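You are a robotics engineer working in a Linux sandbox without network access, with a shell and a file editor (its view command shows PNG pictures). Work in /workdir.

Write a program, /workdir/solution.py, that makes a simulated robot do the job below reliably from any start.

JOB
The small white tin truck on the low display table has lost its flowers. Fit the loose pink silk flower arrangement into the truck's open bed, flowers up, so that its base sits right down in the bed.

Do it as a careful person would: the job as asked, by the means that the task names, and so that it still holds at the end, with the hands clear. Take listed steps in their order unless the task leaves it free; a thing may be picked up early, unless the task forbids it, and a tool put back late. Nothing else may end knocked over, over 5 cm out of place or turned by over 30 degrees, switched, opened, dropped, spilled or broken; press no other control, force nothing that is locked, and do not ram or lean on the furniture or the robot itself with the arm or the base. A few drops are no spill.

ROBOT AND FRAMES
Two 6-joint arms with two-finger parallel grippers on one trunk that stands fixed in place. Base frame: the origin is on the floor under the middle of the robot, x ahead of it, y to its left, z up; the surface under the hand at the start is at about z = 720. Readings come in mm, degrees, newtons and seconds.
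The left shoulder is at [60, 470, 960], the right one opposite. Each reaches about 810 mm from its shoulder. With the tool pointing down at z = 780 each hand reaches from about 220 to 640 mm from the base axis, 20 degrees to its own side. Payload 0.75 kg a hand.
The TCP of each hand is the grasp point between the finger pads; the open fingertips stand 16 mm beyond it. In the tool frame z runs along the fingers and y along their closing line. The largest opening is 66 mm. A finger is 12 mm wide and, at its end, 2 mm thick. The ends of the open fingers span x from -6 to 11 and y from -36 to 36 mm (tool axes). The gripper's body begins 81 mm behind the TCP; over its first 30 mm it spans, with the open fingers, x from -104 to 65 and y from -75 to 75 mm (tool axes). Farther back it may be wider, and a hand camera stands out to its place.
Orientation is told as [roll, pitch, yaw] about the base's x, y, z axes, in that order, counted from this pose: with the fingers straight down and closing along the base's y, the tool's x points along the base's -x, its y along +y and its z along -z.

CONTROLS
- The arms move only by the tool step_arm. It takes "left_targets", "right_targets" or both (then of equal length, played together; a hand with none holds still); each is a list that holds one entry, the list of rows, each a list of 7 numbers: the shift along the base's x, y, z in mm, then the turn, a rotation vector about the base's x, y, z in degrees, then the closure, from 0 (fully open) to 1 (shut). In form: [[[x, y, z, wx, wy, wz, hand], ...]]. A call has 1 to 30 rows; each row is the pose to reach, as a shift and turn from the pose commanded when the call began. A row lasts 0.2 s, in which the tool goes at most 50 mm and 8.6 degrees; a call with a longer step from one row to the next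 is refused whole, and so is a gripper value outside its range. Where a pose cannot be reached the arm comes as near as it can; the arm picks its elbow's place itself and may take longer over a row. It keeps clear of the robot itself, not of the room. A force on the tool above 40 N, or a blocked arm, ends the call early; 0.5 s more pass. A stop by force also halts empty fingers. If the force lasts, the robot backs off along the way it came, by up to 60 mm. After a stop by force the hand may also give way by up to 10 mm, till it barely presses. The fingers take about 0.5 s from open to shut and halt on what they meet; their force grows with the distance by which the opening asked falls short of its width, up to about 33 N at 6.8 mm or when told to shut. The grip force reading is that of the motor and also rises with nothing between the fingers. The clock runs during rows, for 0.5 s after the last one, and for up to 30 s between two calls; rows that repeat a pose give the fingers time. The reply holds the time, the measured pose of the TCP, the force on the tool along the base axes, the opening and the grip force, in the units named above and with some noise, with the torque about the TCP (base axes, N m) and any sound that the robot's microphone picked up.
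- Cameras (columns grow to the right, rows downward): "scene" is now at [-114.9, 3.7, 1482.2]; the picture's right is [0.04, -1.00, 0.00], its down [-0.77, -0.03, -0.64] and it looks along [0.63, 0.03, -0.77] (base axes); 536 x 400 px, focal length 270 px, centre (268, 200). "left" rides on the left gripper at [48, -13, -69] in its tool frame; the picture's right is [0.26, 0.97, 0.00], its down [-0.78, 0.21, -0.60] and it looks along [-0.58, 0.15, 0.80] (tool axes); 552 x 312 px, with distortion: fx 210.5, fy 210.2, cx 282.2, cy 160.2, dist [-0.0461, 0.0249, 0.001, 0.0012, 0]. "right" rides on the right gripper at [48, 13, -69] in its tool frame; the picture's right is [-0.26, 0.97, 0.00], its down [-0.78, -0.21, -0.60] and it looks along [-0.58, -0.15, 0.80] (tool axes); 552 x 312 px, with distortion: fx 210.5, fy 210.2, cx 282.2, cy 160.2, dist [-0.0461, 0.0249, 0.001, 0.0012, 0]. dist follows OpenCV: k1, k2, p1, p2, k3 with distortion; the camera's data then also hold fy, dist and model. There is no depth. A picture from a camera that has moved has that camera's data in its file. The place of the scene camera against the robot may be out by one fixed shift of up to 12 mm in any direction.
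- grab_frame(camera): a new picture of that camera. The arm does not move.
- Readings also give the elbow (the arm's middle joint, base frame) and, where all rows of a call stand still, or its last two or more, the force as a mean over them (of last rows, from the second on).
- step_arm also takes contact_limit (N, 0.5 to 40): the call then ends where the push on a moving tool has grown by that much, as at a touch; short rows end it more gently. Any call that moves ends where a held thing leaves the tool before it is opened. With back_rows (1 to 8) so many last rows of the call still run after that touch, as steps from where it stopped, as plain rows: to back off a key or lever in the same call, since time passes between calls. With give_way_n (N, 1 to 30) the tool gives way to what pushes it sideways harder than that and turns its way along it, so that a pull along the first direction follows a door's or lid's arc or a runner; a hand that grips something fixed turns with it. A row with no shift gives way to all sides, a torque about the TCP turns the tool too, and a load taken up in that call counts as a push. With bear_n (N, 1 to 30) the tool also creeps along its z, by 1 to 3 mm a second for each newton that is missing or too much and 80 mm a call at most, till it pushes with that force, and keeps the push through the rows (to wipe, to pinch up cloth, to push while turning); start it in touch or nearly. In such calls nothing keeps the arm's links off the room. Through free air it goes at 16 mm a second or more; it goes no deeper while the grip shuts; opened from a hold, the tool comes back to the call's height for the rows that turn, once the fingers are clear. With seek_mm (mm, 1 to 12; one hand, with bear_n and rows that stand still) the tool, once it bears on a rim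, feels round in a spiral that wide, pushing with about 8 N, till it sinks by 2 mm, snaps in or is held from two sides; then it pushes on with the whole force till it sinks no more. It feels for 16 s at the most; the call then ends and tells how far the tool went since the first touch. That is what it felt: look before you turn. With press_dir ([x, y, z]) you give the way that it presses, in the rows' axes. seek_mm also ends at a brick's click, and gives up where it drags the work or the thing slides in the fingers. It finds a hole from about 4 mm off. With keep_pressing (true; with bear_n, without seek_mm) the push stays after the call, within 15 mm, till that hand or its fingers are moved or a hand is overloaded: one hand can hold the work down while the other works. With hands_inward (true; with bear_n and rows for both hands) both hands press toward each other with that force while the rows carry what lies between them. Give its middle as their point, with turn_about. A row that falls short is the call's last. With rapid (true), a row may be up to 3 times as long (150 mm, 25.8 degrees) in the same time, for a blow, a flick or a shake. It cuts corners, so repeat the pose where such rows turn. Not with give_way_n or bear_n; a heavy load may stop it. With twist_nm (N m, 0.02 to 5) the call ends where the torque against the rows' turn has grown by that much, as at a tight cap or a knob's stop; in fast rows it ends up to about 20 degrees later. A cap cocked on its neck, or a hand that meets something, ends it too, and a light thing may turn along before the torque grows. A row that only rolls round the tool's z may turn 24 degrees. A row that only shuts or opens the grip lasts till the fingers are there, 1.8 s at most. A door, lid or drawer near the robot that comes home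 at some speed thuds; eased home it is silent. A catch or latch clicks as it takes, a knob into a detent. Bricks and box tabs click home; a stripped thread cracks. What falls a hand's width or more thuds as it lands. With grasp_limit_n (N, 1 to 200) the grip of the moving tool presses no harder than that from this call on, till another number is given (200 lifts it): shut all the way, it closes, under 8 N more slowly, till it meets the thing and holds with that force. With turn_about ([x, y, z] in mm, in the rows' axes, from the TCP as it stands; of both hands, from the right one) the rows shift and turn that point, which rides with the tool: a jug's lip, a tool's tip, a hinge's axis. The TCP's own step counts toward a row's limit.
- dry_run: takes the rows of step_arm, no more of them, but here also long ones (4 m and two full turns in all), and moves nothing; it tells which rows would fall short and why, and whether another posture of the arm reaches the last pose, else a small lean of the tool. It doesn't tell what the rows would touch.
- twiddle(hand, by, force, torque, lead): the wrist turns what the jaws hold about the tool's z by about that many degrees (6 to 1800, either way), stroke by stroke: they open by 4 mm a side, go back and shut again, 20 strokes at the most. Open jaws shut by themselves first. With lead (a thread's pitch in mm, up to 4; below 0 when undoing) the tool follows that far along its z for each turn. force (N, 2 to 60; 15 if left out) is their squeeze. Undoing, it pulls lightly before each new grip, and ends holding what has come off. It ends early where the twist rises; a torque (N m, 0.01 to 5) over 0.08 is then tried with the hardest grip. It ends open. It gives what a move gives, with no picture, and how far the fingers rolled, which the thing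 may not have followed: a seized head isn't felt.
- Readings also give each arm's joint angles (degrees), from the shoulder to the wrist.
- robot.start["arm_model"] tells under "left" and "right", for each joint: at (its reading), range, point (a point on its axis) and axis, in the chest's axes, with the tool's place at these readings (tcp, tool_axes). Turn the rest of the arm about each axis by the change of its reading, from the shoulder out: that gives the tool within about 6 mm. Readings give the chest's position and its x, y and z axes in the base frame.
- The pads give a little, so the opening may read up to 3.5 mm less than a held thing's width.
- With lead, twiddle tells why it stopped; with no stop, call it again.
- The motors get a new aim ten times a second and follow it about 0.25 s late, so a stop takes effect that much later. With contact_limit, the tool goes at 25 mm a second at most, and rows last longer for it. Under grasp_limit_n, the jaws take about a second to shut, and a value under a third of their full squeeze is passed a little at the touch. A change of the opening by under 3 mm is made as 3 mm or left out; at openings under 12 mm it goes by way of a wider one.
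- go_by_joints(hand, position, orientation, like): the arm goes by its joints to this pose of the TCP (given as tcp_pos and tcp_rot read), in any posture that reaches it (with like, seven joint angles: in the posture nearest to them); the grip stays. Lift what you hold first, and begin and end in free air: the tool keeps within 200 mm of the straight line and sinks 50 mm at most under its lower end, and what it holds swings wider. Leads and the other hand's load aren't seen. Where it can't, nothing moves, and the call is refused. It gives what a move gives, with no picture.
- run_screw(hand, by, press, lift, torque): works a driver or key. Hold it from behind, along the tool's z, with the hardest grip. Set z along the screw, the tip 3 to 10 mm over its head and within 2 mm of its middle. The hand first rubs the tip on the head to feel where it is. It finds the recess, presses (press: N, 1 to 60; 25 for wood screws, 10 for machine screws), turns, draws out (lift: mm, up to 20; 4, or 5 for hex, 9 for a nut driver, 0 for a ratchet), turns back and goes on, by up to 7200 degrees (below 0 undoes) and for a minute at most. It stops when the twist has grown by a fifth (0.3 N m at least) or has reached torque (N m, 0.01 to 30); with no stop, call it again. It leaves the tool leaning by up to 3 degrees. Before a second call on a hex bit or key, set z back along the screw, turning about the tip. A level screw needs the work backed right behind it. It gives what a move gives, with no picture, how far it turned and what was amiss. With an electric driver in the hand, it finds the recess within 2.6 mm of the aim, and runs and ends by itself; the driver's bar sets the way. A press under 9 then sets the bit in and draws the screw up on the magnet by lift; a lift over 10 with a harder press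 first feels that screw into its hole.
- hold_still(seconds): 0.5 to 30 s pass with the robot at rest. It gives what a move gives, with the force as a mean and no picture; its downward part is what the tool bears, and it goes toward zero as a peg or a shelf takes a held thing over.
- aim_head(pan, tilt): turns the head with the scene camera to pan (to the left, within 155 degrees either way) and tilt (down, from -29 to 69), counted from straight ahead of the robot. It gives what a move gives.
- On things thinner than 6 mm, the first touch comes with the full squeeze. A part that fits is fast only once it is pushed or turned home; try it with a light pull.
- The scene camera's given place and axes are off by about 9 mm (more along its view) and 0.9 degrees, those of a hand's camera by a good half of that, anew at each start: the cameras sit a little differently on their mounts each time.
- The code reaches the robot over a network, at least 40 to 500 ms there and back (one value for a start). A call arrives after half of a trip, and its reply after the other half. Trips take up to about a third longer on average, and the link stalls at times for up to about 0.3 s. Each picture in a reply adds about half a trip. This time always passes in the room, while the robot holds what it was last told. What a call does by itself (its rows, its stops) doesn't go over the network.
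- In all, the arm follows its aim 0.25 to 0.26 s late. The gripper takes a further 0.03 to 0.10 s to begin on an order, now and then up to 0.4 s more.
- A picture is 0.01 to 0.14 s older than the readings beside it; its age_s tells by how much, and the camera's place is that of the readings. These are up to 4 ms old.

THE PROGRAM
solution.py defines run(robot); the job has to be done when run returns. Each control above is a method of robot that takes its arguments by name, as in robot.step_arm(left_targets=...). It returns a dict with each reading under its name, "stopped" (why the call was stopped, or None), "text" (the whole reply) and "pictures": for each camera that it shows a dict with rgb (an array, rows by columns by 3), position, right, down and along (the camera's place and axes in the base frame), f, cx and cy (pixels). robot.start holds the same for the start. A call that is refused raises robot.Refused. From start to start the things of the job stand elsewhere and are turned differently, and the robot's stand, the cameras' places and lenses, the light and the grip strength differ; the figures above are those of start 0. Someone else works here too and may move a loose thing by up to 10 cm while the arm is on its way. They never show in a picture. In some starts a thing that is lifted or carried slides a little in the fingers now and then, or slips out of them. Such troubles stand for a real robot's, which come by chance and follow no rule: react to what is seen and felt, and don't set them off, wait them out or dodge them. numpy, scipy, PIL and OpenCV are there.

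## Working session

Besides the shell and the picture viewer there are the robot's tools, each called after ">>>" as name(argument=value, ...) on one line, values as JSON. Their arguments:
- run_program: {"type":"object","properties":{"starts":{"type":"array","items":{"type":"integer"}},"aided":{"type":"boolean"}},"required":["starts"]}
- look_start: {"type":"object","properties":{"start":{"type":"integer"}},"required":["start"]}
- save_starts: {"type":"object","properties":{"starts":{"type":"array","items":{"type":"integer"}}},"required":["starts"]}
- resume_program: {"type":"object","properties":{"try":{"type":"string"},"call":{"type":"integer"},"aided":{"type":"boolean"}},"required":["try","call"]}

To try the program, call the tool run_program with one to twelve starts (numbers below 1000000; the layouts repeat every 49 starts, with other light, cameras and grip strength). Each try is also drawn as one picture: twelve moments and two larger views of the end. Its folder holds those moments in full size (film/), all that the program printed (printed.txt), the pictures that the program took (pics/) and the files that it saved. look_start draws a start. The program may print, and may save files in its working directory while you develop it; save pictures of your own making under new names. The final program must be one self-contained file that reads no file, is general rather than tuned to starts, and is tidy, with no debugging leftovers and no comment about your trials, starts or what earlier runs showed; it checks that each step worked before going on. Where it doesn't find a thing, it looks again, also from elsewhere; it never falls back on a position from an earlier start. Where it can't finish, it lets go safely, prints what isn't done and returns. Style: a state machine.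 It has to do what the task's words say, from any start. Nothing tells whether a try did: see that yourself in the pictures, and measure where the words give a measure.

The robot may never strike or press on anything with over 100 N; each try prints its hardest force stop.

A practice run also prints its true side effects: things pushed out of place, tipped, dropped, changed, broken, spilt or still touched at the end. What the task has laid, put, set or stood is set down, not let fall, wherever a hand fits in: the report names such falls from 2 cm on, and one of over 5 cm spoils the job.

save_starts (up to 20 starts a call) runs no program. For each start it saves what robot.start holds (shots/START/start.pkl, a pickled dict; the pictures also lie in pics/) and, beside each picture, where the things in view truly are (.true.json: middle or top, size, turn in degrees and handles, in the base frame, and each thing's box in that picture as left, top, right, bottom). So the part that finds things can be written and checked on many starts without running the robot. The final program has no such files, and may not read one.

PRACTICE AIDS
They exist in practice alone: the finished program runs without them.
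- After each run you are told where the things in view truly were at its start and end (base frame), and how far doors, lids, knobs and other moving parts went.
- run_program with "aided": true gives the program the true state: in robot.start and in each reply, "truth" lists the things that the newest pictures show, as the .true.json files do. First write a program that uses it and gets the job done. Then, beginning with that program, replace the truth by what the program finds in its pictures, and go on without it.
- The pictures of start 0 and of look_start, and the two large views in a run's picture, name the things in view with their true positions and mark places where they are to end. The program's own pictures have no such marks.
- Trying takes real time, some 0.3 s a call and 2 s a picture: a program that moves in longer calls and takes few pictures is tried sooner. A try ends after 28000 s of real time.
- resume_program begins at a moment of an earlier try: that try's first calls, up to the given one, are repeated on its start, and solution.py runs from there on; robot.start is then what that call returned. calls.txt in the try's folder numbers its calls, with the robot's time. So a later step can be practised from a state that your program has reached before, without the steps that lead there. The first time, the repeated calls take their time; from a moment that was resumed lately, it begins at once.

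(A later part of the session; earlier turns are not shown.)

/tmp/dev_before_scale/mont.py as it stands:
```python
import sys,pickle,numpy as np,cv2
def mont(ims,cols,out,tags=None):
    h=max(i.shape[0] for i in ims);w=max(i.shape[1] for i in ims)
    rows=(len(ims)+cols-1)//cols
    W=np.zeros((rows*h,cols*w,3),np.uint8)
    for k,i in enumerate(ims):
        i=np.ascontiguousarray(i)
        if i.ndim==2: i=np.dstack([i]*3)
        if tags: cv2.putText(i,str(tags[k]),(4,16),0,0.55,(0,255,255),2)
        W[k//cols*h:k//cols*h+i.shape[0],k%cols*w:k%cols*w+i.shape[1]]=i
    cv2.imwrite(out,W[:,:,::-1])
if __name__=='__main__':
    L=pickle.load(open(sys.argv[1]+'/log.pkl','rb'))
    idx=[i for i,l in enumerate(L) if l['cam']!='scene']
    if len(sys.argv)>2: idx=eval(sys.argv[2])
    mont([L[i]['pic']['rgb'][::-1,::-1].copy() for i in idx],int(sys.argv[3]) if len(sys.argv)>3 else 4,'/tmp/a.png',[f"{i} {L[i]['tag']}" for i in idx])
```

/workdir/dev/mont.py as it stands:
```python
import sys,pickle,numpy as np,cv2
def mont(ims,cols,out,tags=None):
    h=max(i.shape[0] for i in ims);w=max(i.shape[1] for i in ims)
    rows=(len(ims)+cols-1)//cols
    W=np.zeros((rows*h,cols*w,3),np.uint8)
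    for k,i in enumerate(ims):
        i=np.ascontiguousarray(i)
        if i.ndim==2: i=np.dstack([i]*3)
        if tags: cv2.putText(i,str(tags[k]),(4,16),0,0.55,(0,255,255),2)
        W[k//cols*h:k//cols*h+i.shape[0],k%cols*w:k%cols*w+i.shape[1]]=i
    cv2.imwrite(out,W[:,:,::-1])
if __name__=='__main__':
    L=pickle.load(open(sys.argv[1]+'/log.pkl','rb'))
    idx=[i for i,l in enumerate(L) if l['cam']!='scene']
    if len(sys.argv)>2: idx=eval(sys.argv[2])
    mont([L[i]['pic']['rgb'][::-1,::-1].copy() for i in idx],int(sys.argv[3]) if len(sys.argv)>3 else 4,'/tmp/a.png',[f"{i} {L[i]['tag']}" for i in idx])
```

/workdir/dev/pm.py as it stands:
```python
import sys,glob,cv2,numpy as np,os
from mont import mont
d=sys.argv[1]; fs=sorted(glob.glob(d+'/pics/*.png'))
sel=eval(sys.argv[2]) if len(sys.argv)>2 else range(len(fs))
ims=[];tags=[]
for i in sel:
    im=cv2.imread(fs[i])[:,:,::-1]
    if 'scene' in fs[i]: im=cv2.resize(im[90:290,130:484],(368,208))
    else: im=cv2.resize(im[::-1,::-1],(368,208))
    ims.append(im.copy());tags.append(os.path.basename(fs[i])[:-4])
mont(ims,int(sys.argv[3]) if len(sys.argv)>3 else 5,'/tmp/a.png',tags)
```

View /tmp/a.png

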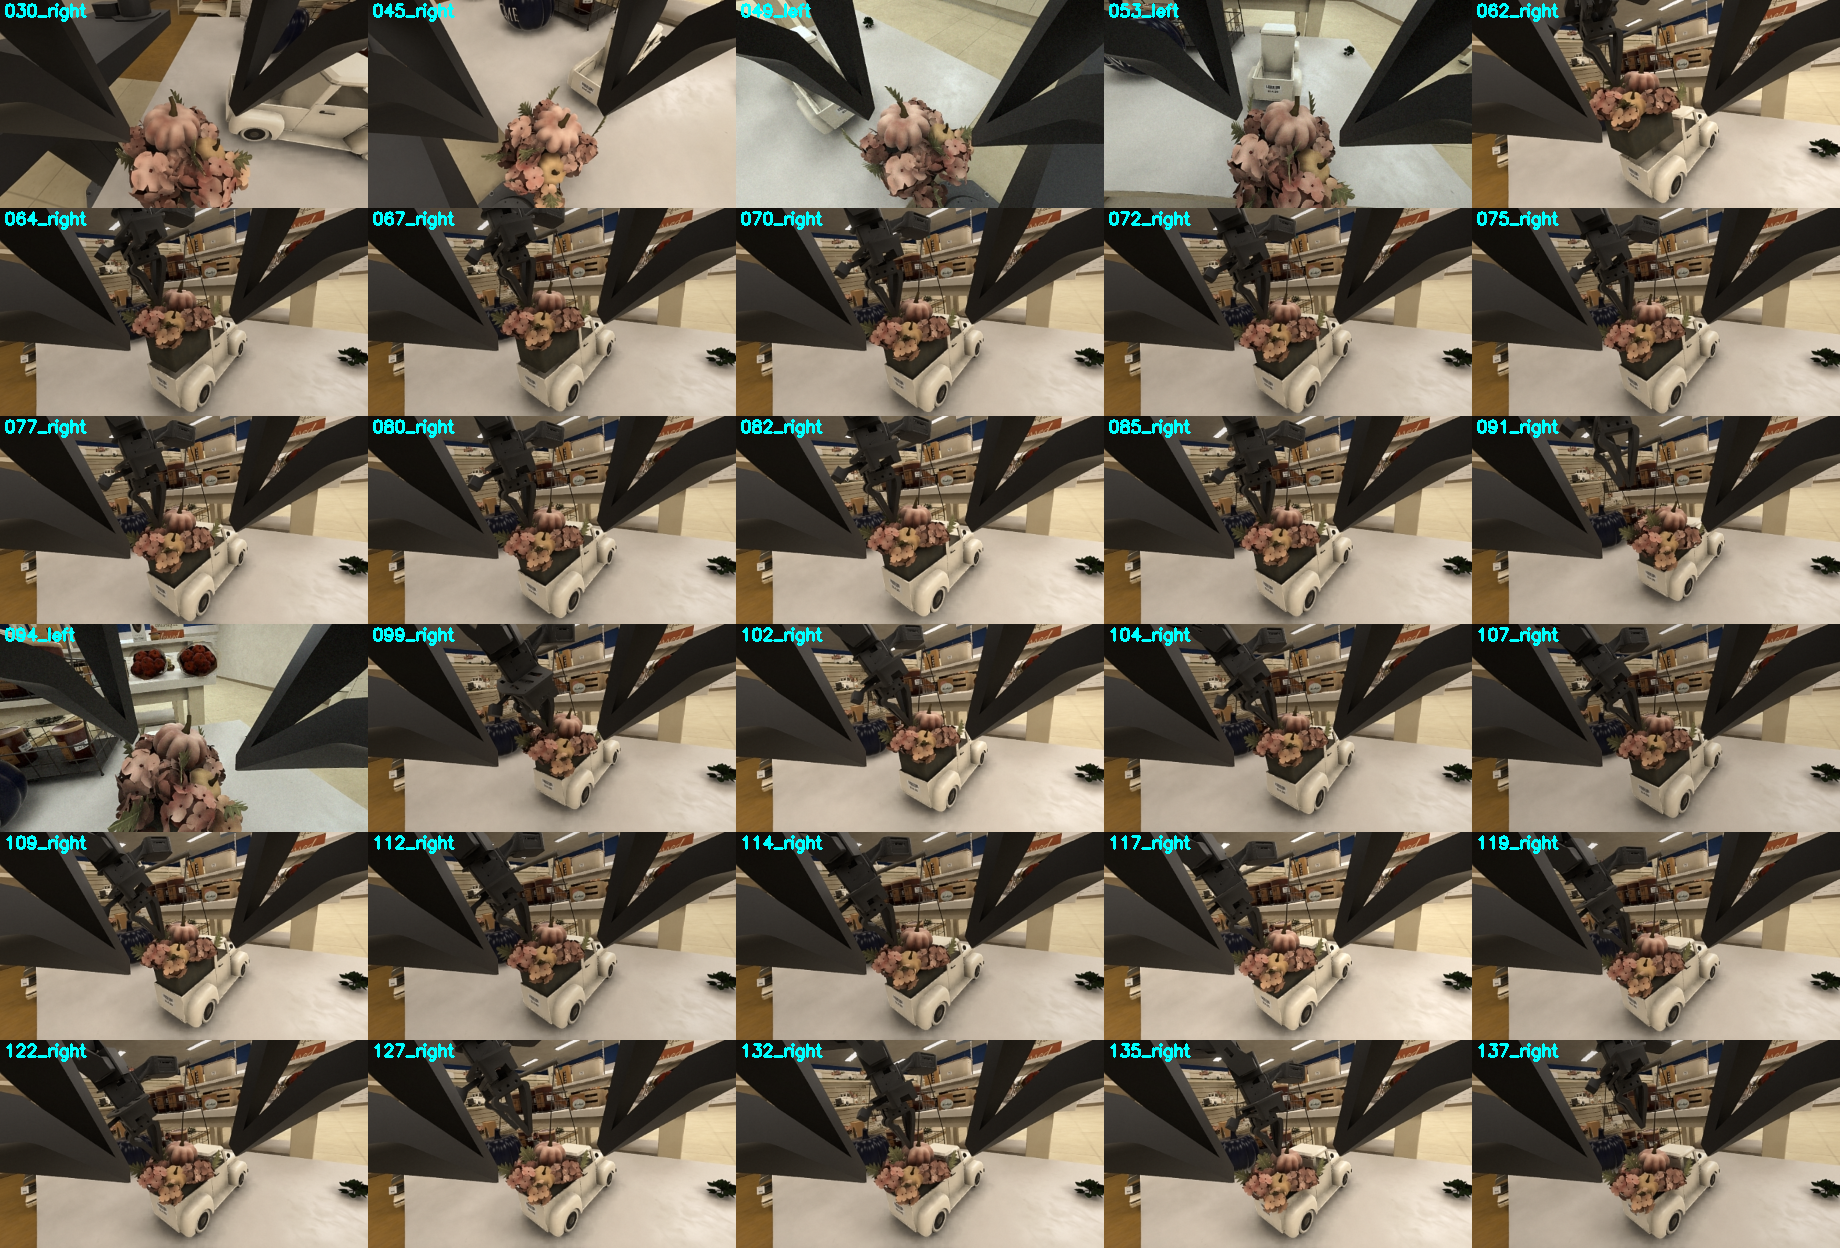

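>>> run_program(starts=[1024,1025,1026,1027,1028,1029,1030,1031,1032,1033,1034,1035])

```text
start 1024: the program ran to its end; ended at 166 s after 67 calls; force stops 0; side effects: none; picture: runs/066_start1024/film.png
truly, at the start (base frame, mm): small silk flower arrangement middle [313.0, -254.0, 793.0], turned -104.0 degrees; third top-shelf truck bed top [467.0, 0.0, 751.0], turned 0.0 degrees; third top-shelf truck rear wheels middle [458.0, 0.0, 747.0], turned to 0.0 degrees (shut 0.0, open 360.0); small tin truck middle [555.0, 0.0, 804.0], turned 0.0 degrees; boxwood sprig middle [747.0, -277.0, 740.0], turned 0.0 degrees
truly, at the end (base frame, mm): small silk flower arrangement middle [471.0, 14.0, 825.0], turned -3.0 degrees; third top-shelf truck bed top [466.0, 14.0, 751.0], turned -3.0 degrees; navy ceramic pumpkin middle [578.0, 418.0, 814.0], turned -93.0 degrees
truly, parts that move: third top-shelf truck rear wheels turns from 0 (shut) to 360 (open) degrees: 0 at the start, -1.1 to 33.3 on the way, -0.8 at the end; third top-shelf truck front wheels turns from 0 (shut) to 360 (open) degrees: 0 at the start, 0 to 39.1 on the way, 5.8 at the end

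start 1025: the program ran to its end; ended at 183 s after 74 calls; force stops 0; side effects: none; picture: runs/066_start1025/film.png
truly, at the start (base frame, mm): small silk flower arrangement middle [301.0, -147.0, 793.0], turned -148.0 degrees; third top-shelf truck bed top [467.0, 50.0, 751.0], turned 0.0 degrees; third top-shelf truck rear wheels middle [458.0, 50.0, 747.0], turned to 0.0 degrees (shut 0.0, open 360.0); small tin truck middle [555.0, 50.0, 804.0], turned 0.0 degrees; navy ceramic pumpkin middle [578.0, 468.0, 814.0], turned -93.0 degrees; jar candle middle [784.0, 330.0, 1004.0], turned -92.0 degrees
truly, at the end (base frame, mm): small silk flower arrangement middle [475.0, 57.0, 825.0], turned -2.0 degrees; navy ceramic pumpkin middle [578.0, 468.0, 814.0], turned -93.0 degrees
truly, parts that move: third top-shelf truck rear wheels turns from 0 (shut) to 360 (open) degrees: 0 at the start, 0 to 16.3 on the way, 11.7 at the end; third top-shelf truck front wheels turns from 0 (shut) to 360 (open) degrees: 0 at the start, 0 to 19.7 on the way, 15.5 at the end

start 1026: the program ran to its end; ended at 159 s after 66 calls; force stops 0; side effects: none; picture: runs/066_start1026/film.png
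truly, at the start (base frame, mm): small silk flower arrangement middle [448.0, -170.0, 793.0], turned 11.0 degrees; third top-shelf truck bed top [517.0, 100.0, 751.0], turned 0.0 degrees; third top-shelf truck rear wheels middle [508.0, 100.0, 747.0], turned to 0.0 degrees (shut 0.0, open 360.0); small tin truck middle [605.0, 100.0, 804.0], turned 0.0 degrees
truly, at the end (base frame, mm): small silk flower arrangement middle [526.0, 109.0, 825.0], turned -3.0 degrees
truly, parts that move: third top-shelf truck rear wheels turns from 0 (shut) to 360 (open) degrees: 0 at the start, -2.9 to 15.8 on the way, 3.6 at the end; third top-shelf truck front wheels turns from 0 (shut) to 360 (open) degrees: 0 at the start, -1.4 to 17.5 on the way, 15.6 at the end

start 1027: the program ran to its end; ended at 193 s after 77 calls; force stops 0; side effects: none; picture: runs/066_start1027/film.png
truly, at the start (base frame, mm): small silk flower arrangement middle [287.0, 120.0, 793.0], turned 51.0 degrees; third top-shelf truck bed top [260.0, 401.0, 751.0], turned 45.0 degrees; small tin truck middle [322.0, 463.0, 804.0], turned 45.0 degrees; jar candle middle [286.0, 823.0, 1004.0], turned -47.0 degrees; candle lid middle [272.0, 823.0, 849.0], turned -79.0 degrees; jar candle middle [272.0, 823.0, 794.0], turned -79.0 degrees; boxwood sprig middle [653.0, 403.0, 740.0], turned 45.0 degrees; jar candle middle [221.0, 899.0, 1004.0], turned -43.0 degrees
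truly, at the end (base frame, mm): small silk flower arrangement middle [265.0, 414.0, 825.0], turned 43.0 degrees; third top-shelf truck bed top [262.0, 412.0, 751.0], turned 43.0 degrees; small tin truck middle [327.0, 473.0, 804.0], turned 43.0 degrees; third top-shelf truck rear wheels middle [256.0, 406.0, 747.0], turned to 22.0 degrees (shut 0.0, open 360.0)
truly, parts that move: third top-shelf truck rear wheels turns from 0 (shut) to 360 (open) degrees: 0 at the start, 0 to 28 on the way, 22 at the end; third top-shelf truck front wheels turns from 0 (shut) to 360 (open) degrees: 0 at the start, 0 to 31.5 on the way, 28.1 at the end

start 1028: the program ran to its end; ended at 152 s after 65 calls; force stops 0; side effects: none; picture: runs/066_start1028/film.png
truly, at the start (base frame, mm): small silk flower arrangement middle [488.0, -148.0, 793.0], turned 58.0 degrees; third top-shelf truck bed top [517.0, 50.0, 751.0], turned 0.0 degrees; third top-shelf truck rear wheels middle [508.0, 50.0, 747.0], turned to 0.0 degrees (shut 0.0, open 360.0); small tin truck middle [605.0, 50.0, 804.0], turned 0.0 degrees; boxwood sprig middle [797.0, -227.0, 740.0], turned 0.0 degrees
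truly, at the end (base frame, mm): small silk flower arrangement middle [527.0, 62.0, 825.0], turned -3.0 degrees; navy ceramic pumpkin middle [628.0, 468.0, 814.0], turned -93.0 degrees
truly, parts that move: third top-shelf truck rear wheels turns from 0 (shut) to 360 (open) degrees: 0 at the start, -2.2 to 13.8 on the way, 13.8 at the end; third top-shelf truck front wheels turns from 0 (shut) to 360 (open) degrees: 0 at the start, 0 to 16.8 on the way, 16.8 at the end

start 1029: the program ran to its end; ended at 157 s after 71 calls; force stops 0; side effects: none; picture: runs/066_start1029/film.png
truly, at the start (base frame, mm): small silk flower arrangement middle [328.0, -152.0, 793.0], turned -180.0 degrees; third top-shelf truck bed top [467.0, 50.0, 751.0], turned 0.0 degrees; third top-shelf truck rear wheels middle [458.0, 50.0, 747.0], turned to 0.0 degrees (shut 0.0, open 360.0); small tin truck middle [555.0, 50.0, 804.0], turned 0.0 degrees; boxwood sprig middle [747.0, -227.0, 740.0], turned 0.0 degrees; third top-shelf truck front wheels middle [645.0, 50.0, 747.0], turned to 0.0 degrees (shut 0.0, open 360.0)
truly, at the end (base frame, mm): small silk flower arrangement middle [475.0, 51.0, 825.0], turned 0.0 degrees; navy ceramic pumpkin middle [578.0, 468.0, 814.0], turned -93.0 degrees
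truly, parts that move: third top-shelf truck rear wheels turns from 0 (shut) to 360 (open) degrees: 0 at the start, -4.3 to 13.4 on the way, 13.4 at the end; third top-shelf truck front wheels turns from 0 (shut) to 360 (open) degrees: 0 at the start, -1.3 to 17 on the way, 17 at the end

start 1030: the program ran to its end; ended at 182 s after 73 calls; force stops 0; side effects: none; picture: runs/066_start1030/film.png
truly, at the start (base frame, mm): small silk flower arrangement middle [336.0, -209.0, 793.0], turned 159.0 degrees; third top-shelf truck bed top [417.0, 50.0, 751.0], turned 0.0 degrees; small tin truck middle [505.0, 50.0, 804.0], turned 0.0 degrees; third top-shelf truck front wheels middle [595.0, 50.0, 747.0], turned to 0.0 degrees (shut 0.0, open 360.0); boxwood sprig middle [697.0, -227.0, 740.0], turned 0.0 degrees
truly, at the end (base frame, mm): small silk flower arrangement middle [422.0, 63.0, 825.0], turned -4.0 degrees; third top-shelf truck bed top [420.0, 64.0, 751.0], turned -4.0 degrees; navy ceramic pumpkin middle [528.0, 468.0, 814.0], turned -93.0 degrees; candle lid middle [734.0, 330.0, 1059.0], turned -92.0 degrees; jar candle middle [734.0, 330.0, 1004.0], turned -92.0 degrees; third top-shelf truck rear wheels middle [411.0, 64.0, 747.0], turned to -1.2 degrees (shut 0.0, open 360.0)
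truly, parts that move: third top-shelf truck front wheels turns from 0 (shut) to 360 (open) degrees: 0 at the start, 0 to 23.7 on the way, 12.5 at the end; third top-shelf truck rear wheels turns from 0 (shut) to 360 (open) degrees: 0 at the start, -1.2 to 10.3 on the way, -1.2 at the end

start 1031: the program ran to its end; ended at 163 s after 76 calls; force stops 0; side effects: none; picture: runs/066_start1031/film.png
truly, at the start (base frame, mm): small silk flower arrangement middle [349.0, -147.0, 793.0], turned 4.0 degrees; third top-shelf truck bed top [517.0, 100.0, 751.0], turned 0.0 degrees; small tin truck middle [605.0, 100.0, 804.0], turned 0.0 degrees
truly, at the end (base frame, mm): small silk flower arrangement middle [526.0, 104.0, 825.0], turned -1.0 degrees
truly, parts that move: third top-shelf truck rear wheels turns from 0 (shut) to 360 (open) degrees: 0 at the start, -2.2 to 10 on the way, 8.9 at the end; third top-shelf truck front wheels turns from 0 (shut) to 360 (open) degrees: 0 at the start, 0 to 13.1 on the way, 12.3 at the end

start 1032: the program ran to its end; ended at 200 s after 75 calls; force stops 0; side effects: none; picture: runs/066_start1032/film.png
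truly, at the start (base frame, mm): small silk flower arrangement middle [292.0, -206.0, 793.0], turned -166.0 degrees; third top-shelf truck bed top [467.0, 50.0, 751.0], turned 0.0 degrees; third top-shelf truck rear wheels middle [458.0, 50.0, 747.0], turned to 0.0 degrees (shut 0.0, open 360.0); small tin truck middle [555.0, 50.0, 804.0], turned 0.0 degrees
truly, at the end (base frame, mm): small silk flower arrangement middle [473.0, 58.0, 825.0], turned -2.0 degrees; navy ceramic pumpkin middle [578.0, 468.0, 814.0], turned -93.0 degrees
truly, parts that move: third top-shelf truck rear wheels turns from 0 (shut) to 360 (open) degrees: 0 at the start, -2.5 to 11.6 on the way, 9.7 at the end; third top-shelf truck front wheels turns from 0 (shut) to 360 (open) degrees: 0 at the start, 0 to 18.6 on the way, 17 at the end

start 1033: the program ran to its end; ended at 216 s after 91 calls; force stops 0; side effects: none; picture: runs/066_start1033/film.png
truly, at the start (base frame, mm): small silk flower arrangement middle [412.0, -213.0, 793.0], turned -19.0 degrees; third top-shelf truck bed top [467.0, 50.0, 751.0], turned 0.0 degrees; third top-shelf truck rear wheels middle [458.0, 50.0, 747.0], turned to 0.0 degrees (shut 0.0, open 360.0); small tin truck middle [555.0, 50.0, 804.0], turned 0.0 degrees; boxwood sprig middle [747.0, -227.0, 740.0], turned 0.0 degrees
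truly, at the end (base frame, mm): small silk flower arrangement middle [478.0, 61.0, 825.0], turned -4.0 degrees; navy ceramic pumpkin middle [578.0, 468.0, 814.0], turned -93.0 degrees
truly, parts that move: third top-shelf truck rear wheels turns from 0 (shut) to 360 (open) degrees: 0 at the start, -3.3 to 14.4 on the way, 10.3 at the end; third top-shelf truck front wheels turns from 0 (shut) to 360 (open) degrees: 0 at the start, 0 to 20.6 on the way, 16.6 at the end

start 1034: the program ran to its end; ended at 202 s after 86 calls; force stops 0; side effects: none; picture: runs/066_start1034/film.png
truly, at the start (base frame, mm): small silk flower arrangement middle [410.0, -95.0, 793.0], turned -101.0 degrees; third top-shelf truck bed top [467.0, 100.0, 751.0], turned 0.0 degrees; third top-shelf truck rear wheels middle [458.0, 100.0, 747.0], turned to 0.0 degrees (shut 0.0, open 360.0); small tin truck middle [555.0, 100.0, 804.0], turned 0.0 degrees; navy ceramic pumpkin middle [578.0, 518.0, 814.0], turned -93.0 degrees; jar candle middle [784.0, 380.0, 1004.0], turned -92.0 degrees; candle lid middle [784.0, 380.0, 1059.0], turned -92.0 degrees
truly, at the end (base frame, mm): small silk flower arrangement middle [479.0, 106.0, 825.0], turned -2.0 degrees; navy ceramic pumpkin middle [578.0, 518.0, 814.0], turned -93.0 degrees; third top-shelf truck rear wheels middle [465.0, 106.0, 747.0], turned to 15.8 degrees (shut 0.0, open 360.0)
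truly, parts that move: third top-shelf truck rear wheels turns from 0 (shut) to 360 (open) degrees: 0 at the start, -2.6 to 18.5 on the way, 15.8 at the end; third top-shelf truck front wheels turns from 0 (shut) to 360 (open) degrees: 0 at the start, -0.3 to 21 on the way, 18.3 at the end

start 1035: the program ran to its end; ended at 230 s after 92 calls; force stops 0; side effects: none; picture: runs/066_start1035/film.png
truly, at the start (base frame, mm): small silk flower arrangement middle [506.0, -156.0, 793.0], turned -66.0 degrees; third top-shelf truck bed top [517.0, 50.0, 751.0], turned 0.0 degrees; small tin truck middle [605.0, 50.0, 804.0], turned 0.0 degrees
truly, at the end (base frame, mm): small silk flower arrangement middle [530.0, 57.0, 825.0], turned -2.0 degrees; navy ceramic pumpkin middle [628.0, 468.0, 814.0], turned -93.0 degrees
truly, parts that move: third top-shelf truck front wheels turns from 0 (shut) to 360 (open) degrees: 0 at the start, -0.1 to 25.1 on the way, 22.1 at the end; third top-shelf truck rear wheels turns from 0 (shut) to 360 (open) degrees: 0 at the start, -2.1 to 21.3 on the way, 18.4 at the end
```

>>> run_program(starts=[1036,1037,1038,1039,1040,1041,1042,1043,1044,1045,1046,1047])

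```text
start 1036: the program ran to its end; ended at 216 s after 99 calls; force stops 0; side effects: none; picture: runs/067_start1036/film.png
truly, at the start (base frame, mm): small silk flower arrangement middle [397.0, -243.0, 793.0], turned -54.0 degrees; third top-shelf truck bed top [517.0, 0.0, 751.0], turned 0.0 degrees; third top-shelf truck rear wheels middle [508.0, 0.0, 747.0], turned to 0.0 degrees (shut 0.0, open 360.0); small tin truck middle [605.0, 0.0, 804.0], turned 0.0 degrees
truly, at the end (base frame, mm): small silk flower arrangement middle [525.0, 4.0, 825.0], turned -1.0 degrees; navy ceramic pumpkin middle [628.0, 418.0, 814.0], turned -93.0 degrees
truly, parts that move: third top-shelf truck rear wheels turns from 0 (shut) to 360 (open) degrees: 0 at the start, -0.1 to 21.5 on the way, 21 at the end; third top-shelf truck front wheels turns from 0 (shut) to 360 (open) degrees: 0 at the start, -0.1 to 21.7 on the way, 20.6 at the end

start 1037: the program ran to its end; ended at 200 s after 96 calls; force stops 0; side effects: none; picture: runs/067_start1037/film.png
truly, at the start (base frame, mm): small silk flower arrangement middle [366.0, -156.0, 793.0], turned -91.0 degrees; third top-shelf truck bed top [417.0, 50.0, 751.0], turned 0.0 degrees; third top-shelf truck rear wheels middle [408.0, 50.0, 747.0], turned to 0.0 degrees (shut 0.0, open 360.0); small tin truck middle [505.0, 50.0, 804.0], turned 0.0 degrees; boxwood sprig middle [697.0, -227.0, 740.0], turned 0.0 degrees; navy ceramic pumpkin middle [528.0, 468.0, 814.0], turned -93.0 degrees; jar candle middle [734.0, 330.0, 1004.0], turned -92.0 degrees
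truly, at the end (base frame, mm): small silk flower arrangement middle [437.0, 56.0, 825.0], turned -2.0 degrees; third top-shelf truck bed top [433.0, 56.0, 751.0], turned -2.0 degrees; navy ceramic pumpkin middle [528.0, 468.0, 814.0], turned -93.0 degrees; candle lid middle [734.0, 330.0, 1059.0], turned -92.0 degrees; jar candle middle [734.0, 330.0, 1004.0], turned -92.0 degrees
truly, parts that move: third top-shelf truck rear wheels turns from 0 (shut) to 360 (open) degrees: 0 at the start, 0 to 37.1 on the way, 35.6 at the end; third top-shelf truck front wheels turns from 0 (shut) to 360 (open) degrees: 0 at the start, 0 to 41.1 on the way, 39.6 at the end

start 1038: the program ran to its end; ended at 172 s after 66 calls; force stops 0; side effects: none; picture: runs/067_start1038/film.png
truly, at the start (base frame, mm): small silk flower arrangement middle [459.0, -149.0, 793.0], turned 21.0 degrees; third top-shelf truck bed top [517.0, 50.0, 751.0], turned 0.0 degrees; third top-shelf truck rear wheels middle [508.0, 50.0, 747.0], turned to 0.0 degrees (shut 0.0, open 360.0); small tin truck middle [605.0, 50.0, 804.0], turned 0.0 degrees
truly, at the end (base frame, mm): small silk flower arrangement middle [530.0, 56.0, 825.0], turned -2.0 degrees; navy ceramic pumpkin middle [628.0, 468.0, 814.0], turned -93.0 degrees
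truly, parts that move: third top-shelf truck rear wheels turns from 0 (shut) to 360 (open) degrees: 0 at the start, -2.5 to 24 on the way, 24 at the end; third top-shelf truck front wheels turns from 0 (shut) to 360 (open) degrees: 0 at the start, 0 to 28.1 on the way, 28.1 at the end

start 1039: the program ran to its end; ended at 128 s after 67 calls; force stops 0; side effects: none; picture: runs/067_start1039/film.png
truly, at the start (base frame, mm): small silk flower arrangement middle [319.0, -204.0, 793.0], turned -144.0 degrees; third top-shelf truck bed top [467.0, 0.0, 751.0], turned 0.0 degrees; third top-shelf truck rear wheels middle [458.0, 0.0, 747.0], turned to 0.0 degrees (shut 0.0, open 360.0); small tin truck middle [555.0, 0.0, 804.0], turned 0.0 degrees; boxwood sprig middle [747.0, -277.0, 740.0], turned 0.0 degrees
truly, at the end (base frame, mm): small silk flower arrangement middle [476.0, 12.0, 825.0], turned -4.0 degrees; navy ceramic pumpkin middle [578.0, 418.0, 814.0], turned -93.0 degrees
truly, parts that move: third top-shelf truck rear wheels turns from 0 (shut) to 360 (open) degrees: 0 at the start, -3 to 16.1 on the way, 15.9 at the end; third top-shelf truck front wheels turns from 0 (shut) to 360 (open) degrees: 0 at the start, -2 to 22.2 on the way, 22.2 at the end

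start 1040: the program ran to its end; ended at 142 s after 60 calls; force stops 0; side effects: none; picture: runs/067_start1040/film.png
truly, at the start (base frame, mm): small silk flower arrangement middle [288.0, -67.0, 793.0], turned -72.0 degrees; third top-shelf truck bed top [467.0, 100.0, 751.0], turned 0.0 degrees; third top-shelf truck rear wheels middle [458.0, 100.0, 747.0], turned to 0.0 degrees (shut 0.0, open 360.0); small tin truck middle [555.0, 100.0, 804.0], turned 0.0 degrees; third top-shelf truck front wheels middle [645.0, 100.0, 747.0], turned to 0.0 degrees (shut 0.0, open 360.0); navy ceramic pumpkin middle [578.0, 518.0, 814.0], turned -93.0 degrees; jar candle middle [784.0, 380.0, 1004.0], turned -92.0 degrees; candle lid middle [774.0, 390.0, 849.0], turned -124.0 degrees
truly, at the end (base frame, mm): small silk flower arrangement middle [475.0, 103.0, 825.0], turned -1.0 degrees; navy ceramic pumpkin middle [578.0, 518.0, 814.0], turned -93.0 degrees; third top-shelf truck rear wheels middle [462.0, 104.0, 747.0], turned to 9.5 degrees (shut 0.0, open 360.0)
truly, parts that move: third top-shelf truck rear wheels turns from 0 (shut) to 360 (open) degrees: 0 at the start, -1.5 to 11.4 on the way, 9.5 at the end; third top-shelf truck front wheels turns from 0 (shut) to 360 (open) degrees: 0 at the start, 0 to 14.7 on the way, 13.5 at the end

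start 1041: the program ran to its end; ended at 200 s after 78 calls; force stops 0; side effects: none; picture: runs/067_start1041/film.png
truly, at the start (base frame, mm): small silk flower arrangement middle [357.0, -138.0, 793.0], turned 108.0 degrees; third top-shelf truck bed top [467.0, 100.0, 751.0], turned 0.0 degrees; third top-shelf truck rear wheels middle [458.0, 100.0, 747.0], turned to 0.0 degrees (shut 0.0, open 360.0); small tin truck middle [555.0, 100.0, 804.0], turned 0.0 degrees
truly, at the end (base frame, mm): small silk flower arrangement middle [478.0, 105.0, 825.0], turned -2.0 degrees; third top-shelf truck bed top [477.0, 105.0, 751.0], turned -2.0 degrees; navy ceramic pumpkin middle [578.0, 518.0, 814.0], turned -93.0 degrees; third top-shelf truck rear wheels middle [468.0, 106.0, 747.0], turned to 22.6 degrees (shut 0.0, open 360.0)
truly, parts that move: third top-shelf truck rear wheels turns from 0 (shut) to 360 (open) degrees: 0 at the start, -2.7 to 25 on the way, 22.6 at the end; third top-shelf truck front wheels turns from 0 (shut) to 360 (open) degrees: 0 at the start, 0 to 28.7 on the way, 26.4 at the end

start 1042: the program ran to its end; ended at 177 s after 73 calls; force stops 0; side effects: none; picture: runs/067_start1042/film.png
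truly, at the start (base frame, mm): small silk flower arrangement middle [281.0, -195.0, 793.0], turned -92.0 degrees; third top-shelf truck bed top [467.0, 50.0, 751.0], turned 0.0 degrees; third top-shelf truck rear wheels middle [458.0, 50.0, 747.0], turned to 0.0 degrees (shut 0.0, open 360.0); small tin truck middle [555.0, 50.0, 804.0], turned 0.0 degrees
truly, at the end (base frame, mm): small silk flower arrangement middle [475.0, 57.0, 825.0], turned -2.0 degrees; navy ceramic pumpkin middle [578.0, 468.0, 814.0], turned -93.0 degrees
truly, parts that move: third top-shelf truck rear wheels turns from 0 (shut) to 360 (open) degrees: 0 at the start, 0 to 14.3 on the way, 11.3 at the end; third top-shelf truck front wheels turns from 0 (shut) to 360 (open) degrees: 0 at the start, 0 to 14.4 on the way, 13.9 at the end

start 1043: the program ran to its end; ended at 150 s after 64 calls; force stops 0; side effects: none; picture: runs/067_start1043/film.png
truly, at the start (base frame, mm): small silk flower arrangement middle [397.0, -228.0, 793.0], turned -158.0 degrees; third top-shelf truck bed top [467.0, 0.0, 751.0], turned 0.0 degrees; third top-shelf truck rear wheels middle [458.0, 0.0, 747.0], turned to 0.0 degrees (shut 0.0, open 360.0); small tin truck middle [555.0, 0.0, 804.0], turned 0.0 degrees; boxwood sprig middle [747.0, -277.0, 740.0], turned 0.0 degrees
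truly, at the end (base frame, mm): small silk flower arrangement middle [481.0, 13.0, 825.0], turned -4.0 degrees; navy ceramic pumpkin middle [578.0, 418.0, 814.0], turned -93.0 degrees
truly, parts that move: third top-shelf truck rear wheels turns from 0 (shut) to 360 (open) degrees: 0 at the start, -3.1 to 23.4 on the way, 21.5 at the end; third top-shelf truck front wheels turns from 0 (shut) to 360 (open) degrees: 0 at the start, 0 to 29 on the way, 27.1 at the end

start 1044: the program ran to its end; ended at 189 s after 81 calls; force stops 0; side effects: none; picture: runs/067_start1044/film.png
truly, at the start (base frame, mm): small silk flower arrangement middle [369.0, -171.0, 793.0], turned -151.0 degrees; third top-shelf truck bed top [417.0, 50.0, 751.0], turned 0.0 degrees; small tin truck middle [505.0, 50.0, 804.0], turned 0.0 degrees; third top-shelf truck front wheels middle [595.0, 50.0, 747.0], turned to 0.0 degrees (shut 0.0, open 360.0); boxwood sprig middle [697.0, -227.0, 740.0], turned 0.0 degrees
truly, at the end (base frame, mm): small silk flower arrangement middle [424.0, 54.0, 825.0], turned -1.0 degrees; third top-shelf truck bed top [420.0, 54.0, 751.0], turned -1.0 degrees; navy ceramic pumpkin middle [528.0, 468.0, 814.0], turned -93.0 degrees; candle lid middle [734.0, 330.0, 1059.0], turned -92.0 degrees; jar candle middle [734.0, 330.0, 1004.0], turned -92.0 degrees; candle lid middle [742.0, 430.0, 1059.0], turned -88.0 degrees
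truly, parts that move: third top-shelf truck front wheels turns from 0 (shut) to 360 (open) degrees: 0 at the start, -1.8 to 14 on the way, 8.8 at the end; third top-shelf truck rear wheels turns from 0 (shut) to 360 (open) degrees: 0 at the start, -3.7 to 13.9 on the way, 6.4 at the end

start 1045: the program ran to its end; ended at 143 s after 72 calls; force stops 0; side effects: none; picture: runs/067_start1045/film.png
truly, at the start (base frame, mm): small silk flower arrangement middle [315.0, -116.0, 793.0], turned 20.0 degrees; third top-shelf truck bed top [467.0, 100.0, 751.0], turned 0.0 degrees; third top-shelf truck rear wheels middle [458.0, 100.0, 747.0], turned to 0.0 degrees (shut 0.0, open 360.0); small tin truck middle [555.0, 100.0, 804.0], turned 0.0 degrees; navy ceramic pumpkin middle [578.0, 518.0, 814.0], turned -93.0 degrees; jar candle middle [784.0, 380.0, 1004.0], turned -92.0 degrees; candle lid middle [784.0, 380.0, 1059.0], turned -92.0 degrees; candle lid middle [774.0, 390.0, 849.0], turned -124.0 degrees
truly, at the end (base frame, mm): small silk flower arrangement middle [476.0, 106.0, 825.0], turned -2.0 degrees; third top-shelf truck bed top [473.0, 106.0, 751.0], turned -2.0 degrees; navy ceramic pumpkin middle [578.0, 518.0, 814.0], turned -93.0 degrees; third top-shelf truck rear wheels middle [464.0, 107.0, 747.0], turned to 14.9 degrees (shut 0.0, open 360.0)
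truly, parts that move: third top-shelf truck rear wheels turns from 0 (shut) to 360 (open) degrees: 0 at the start, -4.6 to 14.9 on the way, 14.9 at the end; third top-shelf truck front wheels turns from 0 (shut) to 360 (open) degrees: 0 at the start, -2.7 to 19.1 on the way, 19.1 at the end

start 1046: the program ran to its end; ended at 228 s after 86 calls; force stops 2, the hardest at 40 N; side effects: none; picture: runs/067_start1046/film.png
truly, at the start (base frame, mm): small silk flower arrangement middle [493.0, -231.0, 793.0], turned 173.0 degrees; third top-shelf truck bed top [517.0, 0.0, 751.0], turned 0.0 degrees; small tin truck middle [605.0, 0.0, 804.0], turned 0.0 degrees; third top-shelf truck front wheels middle [695.0, 0.0, 747.0], turned to 0.0 degrees (shut 0.0, open 360.0)
truly, at the end (base frame, mm): small silk flower arrangement middle [526.0, 5.0, 825.0], turned -2.0 degrees; navy ceramic pumpkin middle [628.0, 418.0, 814.0], turned -93.0 degrees
truly, parts that move: third top-shelf truck front wheels turns from 0 (shut) to 360 (open) degrees: 0 at the start, -3 to 22.3 on the way, 22.1 at the end; third top-shelf truck rear wheels turns from 0 (shut) to 360 (open) degrees: 0 at the start, -3.3 to 24 on the way, 23.7 at the end

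start 1047: the program ran to its end; ended at 174 s after 75 calls; force stops 0; side effects: none; picture: runs/067_start1047/film.png
truly, at the start (base frame, mm): small silk flower arrangement middle [352.0, -155.0, 793.0], turned -82.0 degrees; third top-shelf truck bed top [417.0, 50.0, 751.0], turned 0.0 degrees; small tin truck middle [505.0, 50.0, 804.0], turned 0.0 degrees; boxwood sprig middle [697.0, -227.0, 740.0], turned 0.0 degrees; third top-shelf truck front wheels middle [595.0, 50.0, 747.0], turned to 0.0 degrees (shut 0.0, open 360.0)
truly, at the end (base frame, mm): small silk flower arrangement middle [418.0, 56.0, 825.0], turned -2.0 degrees; third top-shelf truck bed top [415.0, 56.0, 751.0], turned -2.0 degrees; navy ceramic pumpkin middle [528.0, 468.0, 814.0], turned -93.0 degrees; candle lid middle [734.0, 330.0, 1059.0], turned -92.0 degrees; jar candle middle [734.0, 330.0, 1004.0], turned -92.0 degrees
truly, parts that move: third top-shelf truck front wheels turns from 0 (shut) to 360 (open) degrees: 0 at the start, -0.4 to 15.2 on the way, -0.4 at the end; third top-shelf truck rear wheels turns from 0 (shut) to 360 (open) degrees: 0 at the start, -4.2 to 11.9 on the way, -4.2 at the end
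```

```bash
cd /workdir; for d in runs/066_* runs/067_*; do echo "$d: p$(cat $d/printed.txt | wc -c) $(ls $d/pics/*.png | sed 's/.*_//; s/.png//' | cut -c1 | tr -d '\n')"; done; grep -v "step_arm$\|grab_frame$" runs/06[567]_*/calls.txt | head; cmp solution.py runs/067_start1047/solution.py && echo same; cd dev; python3 pm.py ../runs/067_start1046 "range(3,min(len(fs),38))"
```

```text
runs/066_start1024: p0 lrsslrrrrllrrrrrrrrrrrrrr
runs/066_start1025: p0 lrsslrrrrrllrrrrrrrrrrrrrrrrr
runs/066_start1026: p0 lrsslrrrrllrrrrrrrrrrrrr
runs/066_start1027: p0 lrsssrlllllrrrrrrrrrrrrrrrrrrr
runs/066_start1028: p0 lrssslrrrrrllrrrrrrrrrrrr
runs/066_start1029: p0 lrsslrrrrrllrrrrrrrrrrrr
runs/066_start1030: p0 lrsslrrrrrllrrrrrrrrrrrrrrr
runs/066_start1031: p0 lrsslrrrrlllrrrrrrrrrrrrr
runs/066_start1032: p0 lrsslrrrrllrrrrrrrrrrrrrrrr
runs/066_start1033: p0 lrsslrrrrllrrrllrrrrrrrrrrrrrr
runs/066_start1034: p0 lrsslrrrslrrllsrlllrrrrrrrrrrr
runs/066_start1035: p0 lrsslrrrrlllllrrrrrrrrrrrrrrrrr
runs/067_start1036: p0 lrsslrrrslrrllslrrllrrrrrrrrrrrrrrrr
runs/067_start1037: p0 lrsslrrrrllrrrrrrrrrrrrrrrrrrrrrrrrrrrrr
runs/067_start1038: p0 lrsslrrrrllrrrrrrrrrrrrr
runs/067_start1039: p0 lrsslrrrrllrrrrrrrrrrrrrr
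runs/067_start1040: p0 lrsslrrrrllrrrrrrrrrrr
runs/067_start1041: p0 lrsslrrrrllrrrrrrrrrrrrrrrrrr
runs/067_start1042: p0 lrssslrrrrllrrrrrrrrrrrrrrrrr
runs/067_start1043: p0 lrsslrrrrllrrrrrrrrrrrr
runs/067_start1044: p0 lrsslrrrrrrrllrrrrrrrrrrrrrrrrrrr
runs/067_start1045: p0 lrsslrrrrllrrrrrrrrrrrrrrrrr
runs/067_start1046: p0 lrsslrrrrrllrrrrrrrrrrrrrrrrrrrr
runs/067_start1047: p0 lrsslrrrrlllrrrrrrrrrrrr
runs/065_start1021/calls.txt:3 8.7 s aim_head
runs/066_start1027/calls.txt:3 9.4 s aim_head
runs/066_start1028/calls.txt:3 10.9 s aim_head
runs/067_start1042/calls.txt:3 9.9 s aim_head
same
```

View /tmp/a.png

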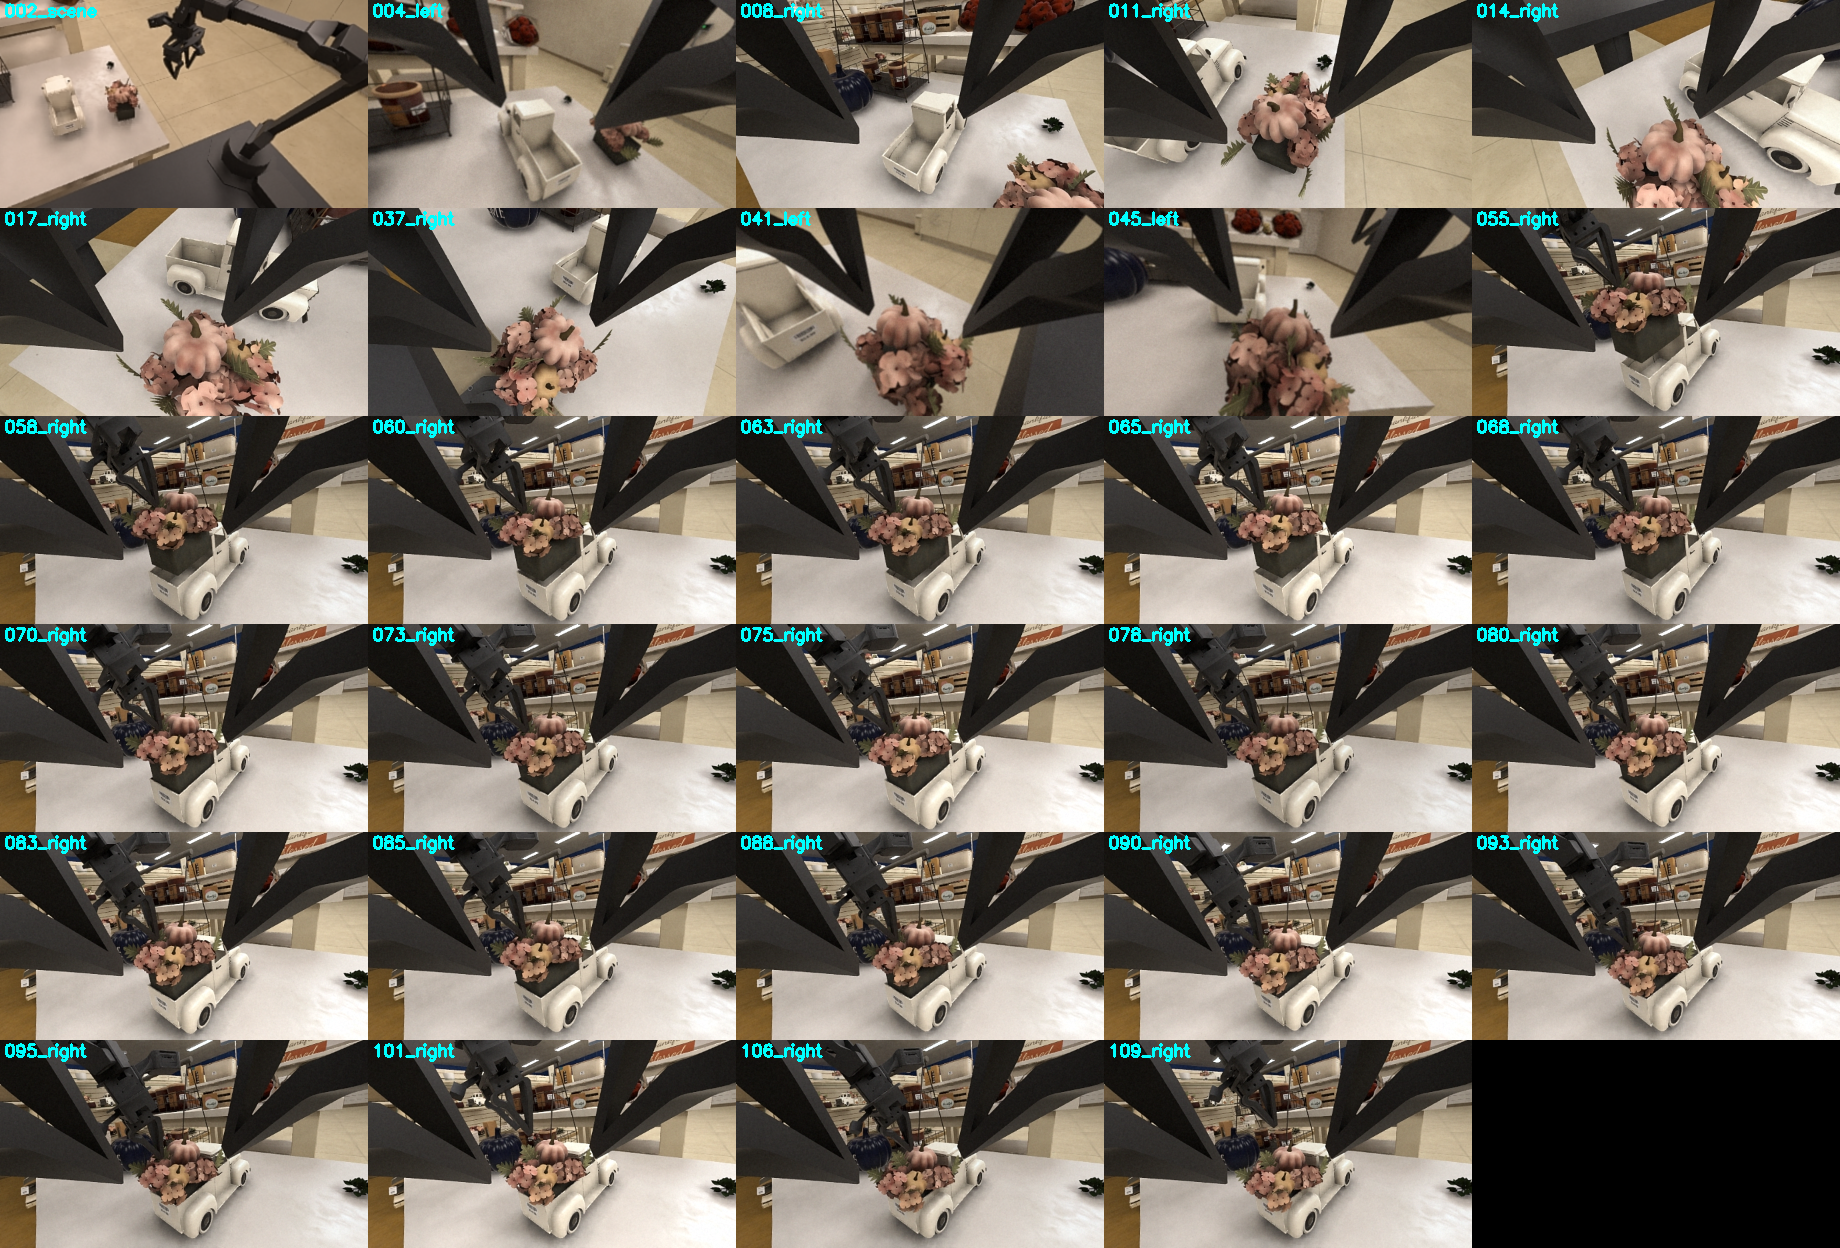

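```bash
cd /workdir/dev; python3 pm.py ../runs/066_start1033 "range(9,17)" 8; cp /tmp/a.png /tmp/b1.png; python3 pm.py ../runs/066_start1034 "[3,7,8,12,13,14,17,19]" 8; cp /tmp/a.png /tmp/b2.png; python3 pm.py ../runs/067_start1036 "[3,7,8,12,13,14,18,20]" 8; cp /tmp/a.png /tmp/b3.png; python3 -c "
import cv2,numpy as np
a=np.vstack([cv2.imread('/tmp/b%d.png'%i) for i in (1,2,3)])
cv2.imwrite('/tmp/c.png',cv2.resize(a,None,fx=0.68,fy=0.68,interpolation=cv2.INTER_AREA))"
```

```text
(no output)
```

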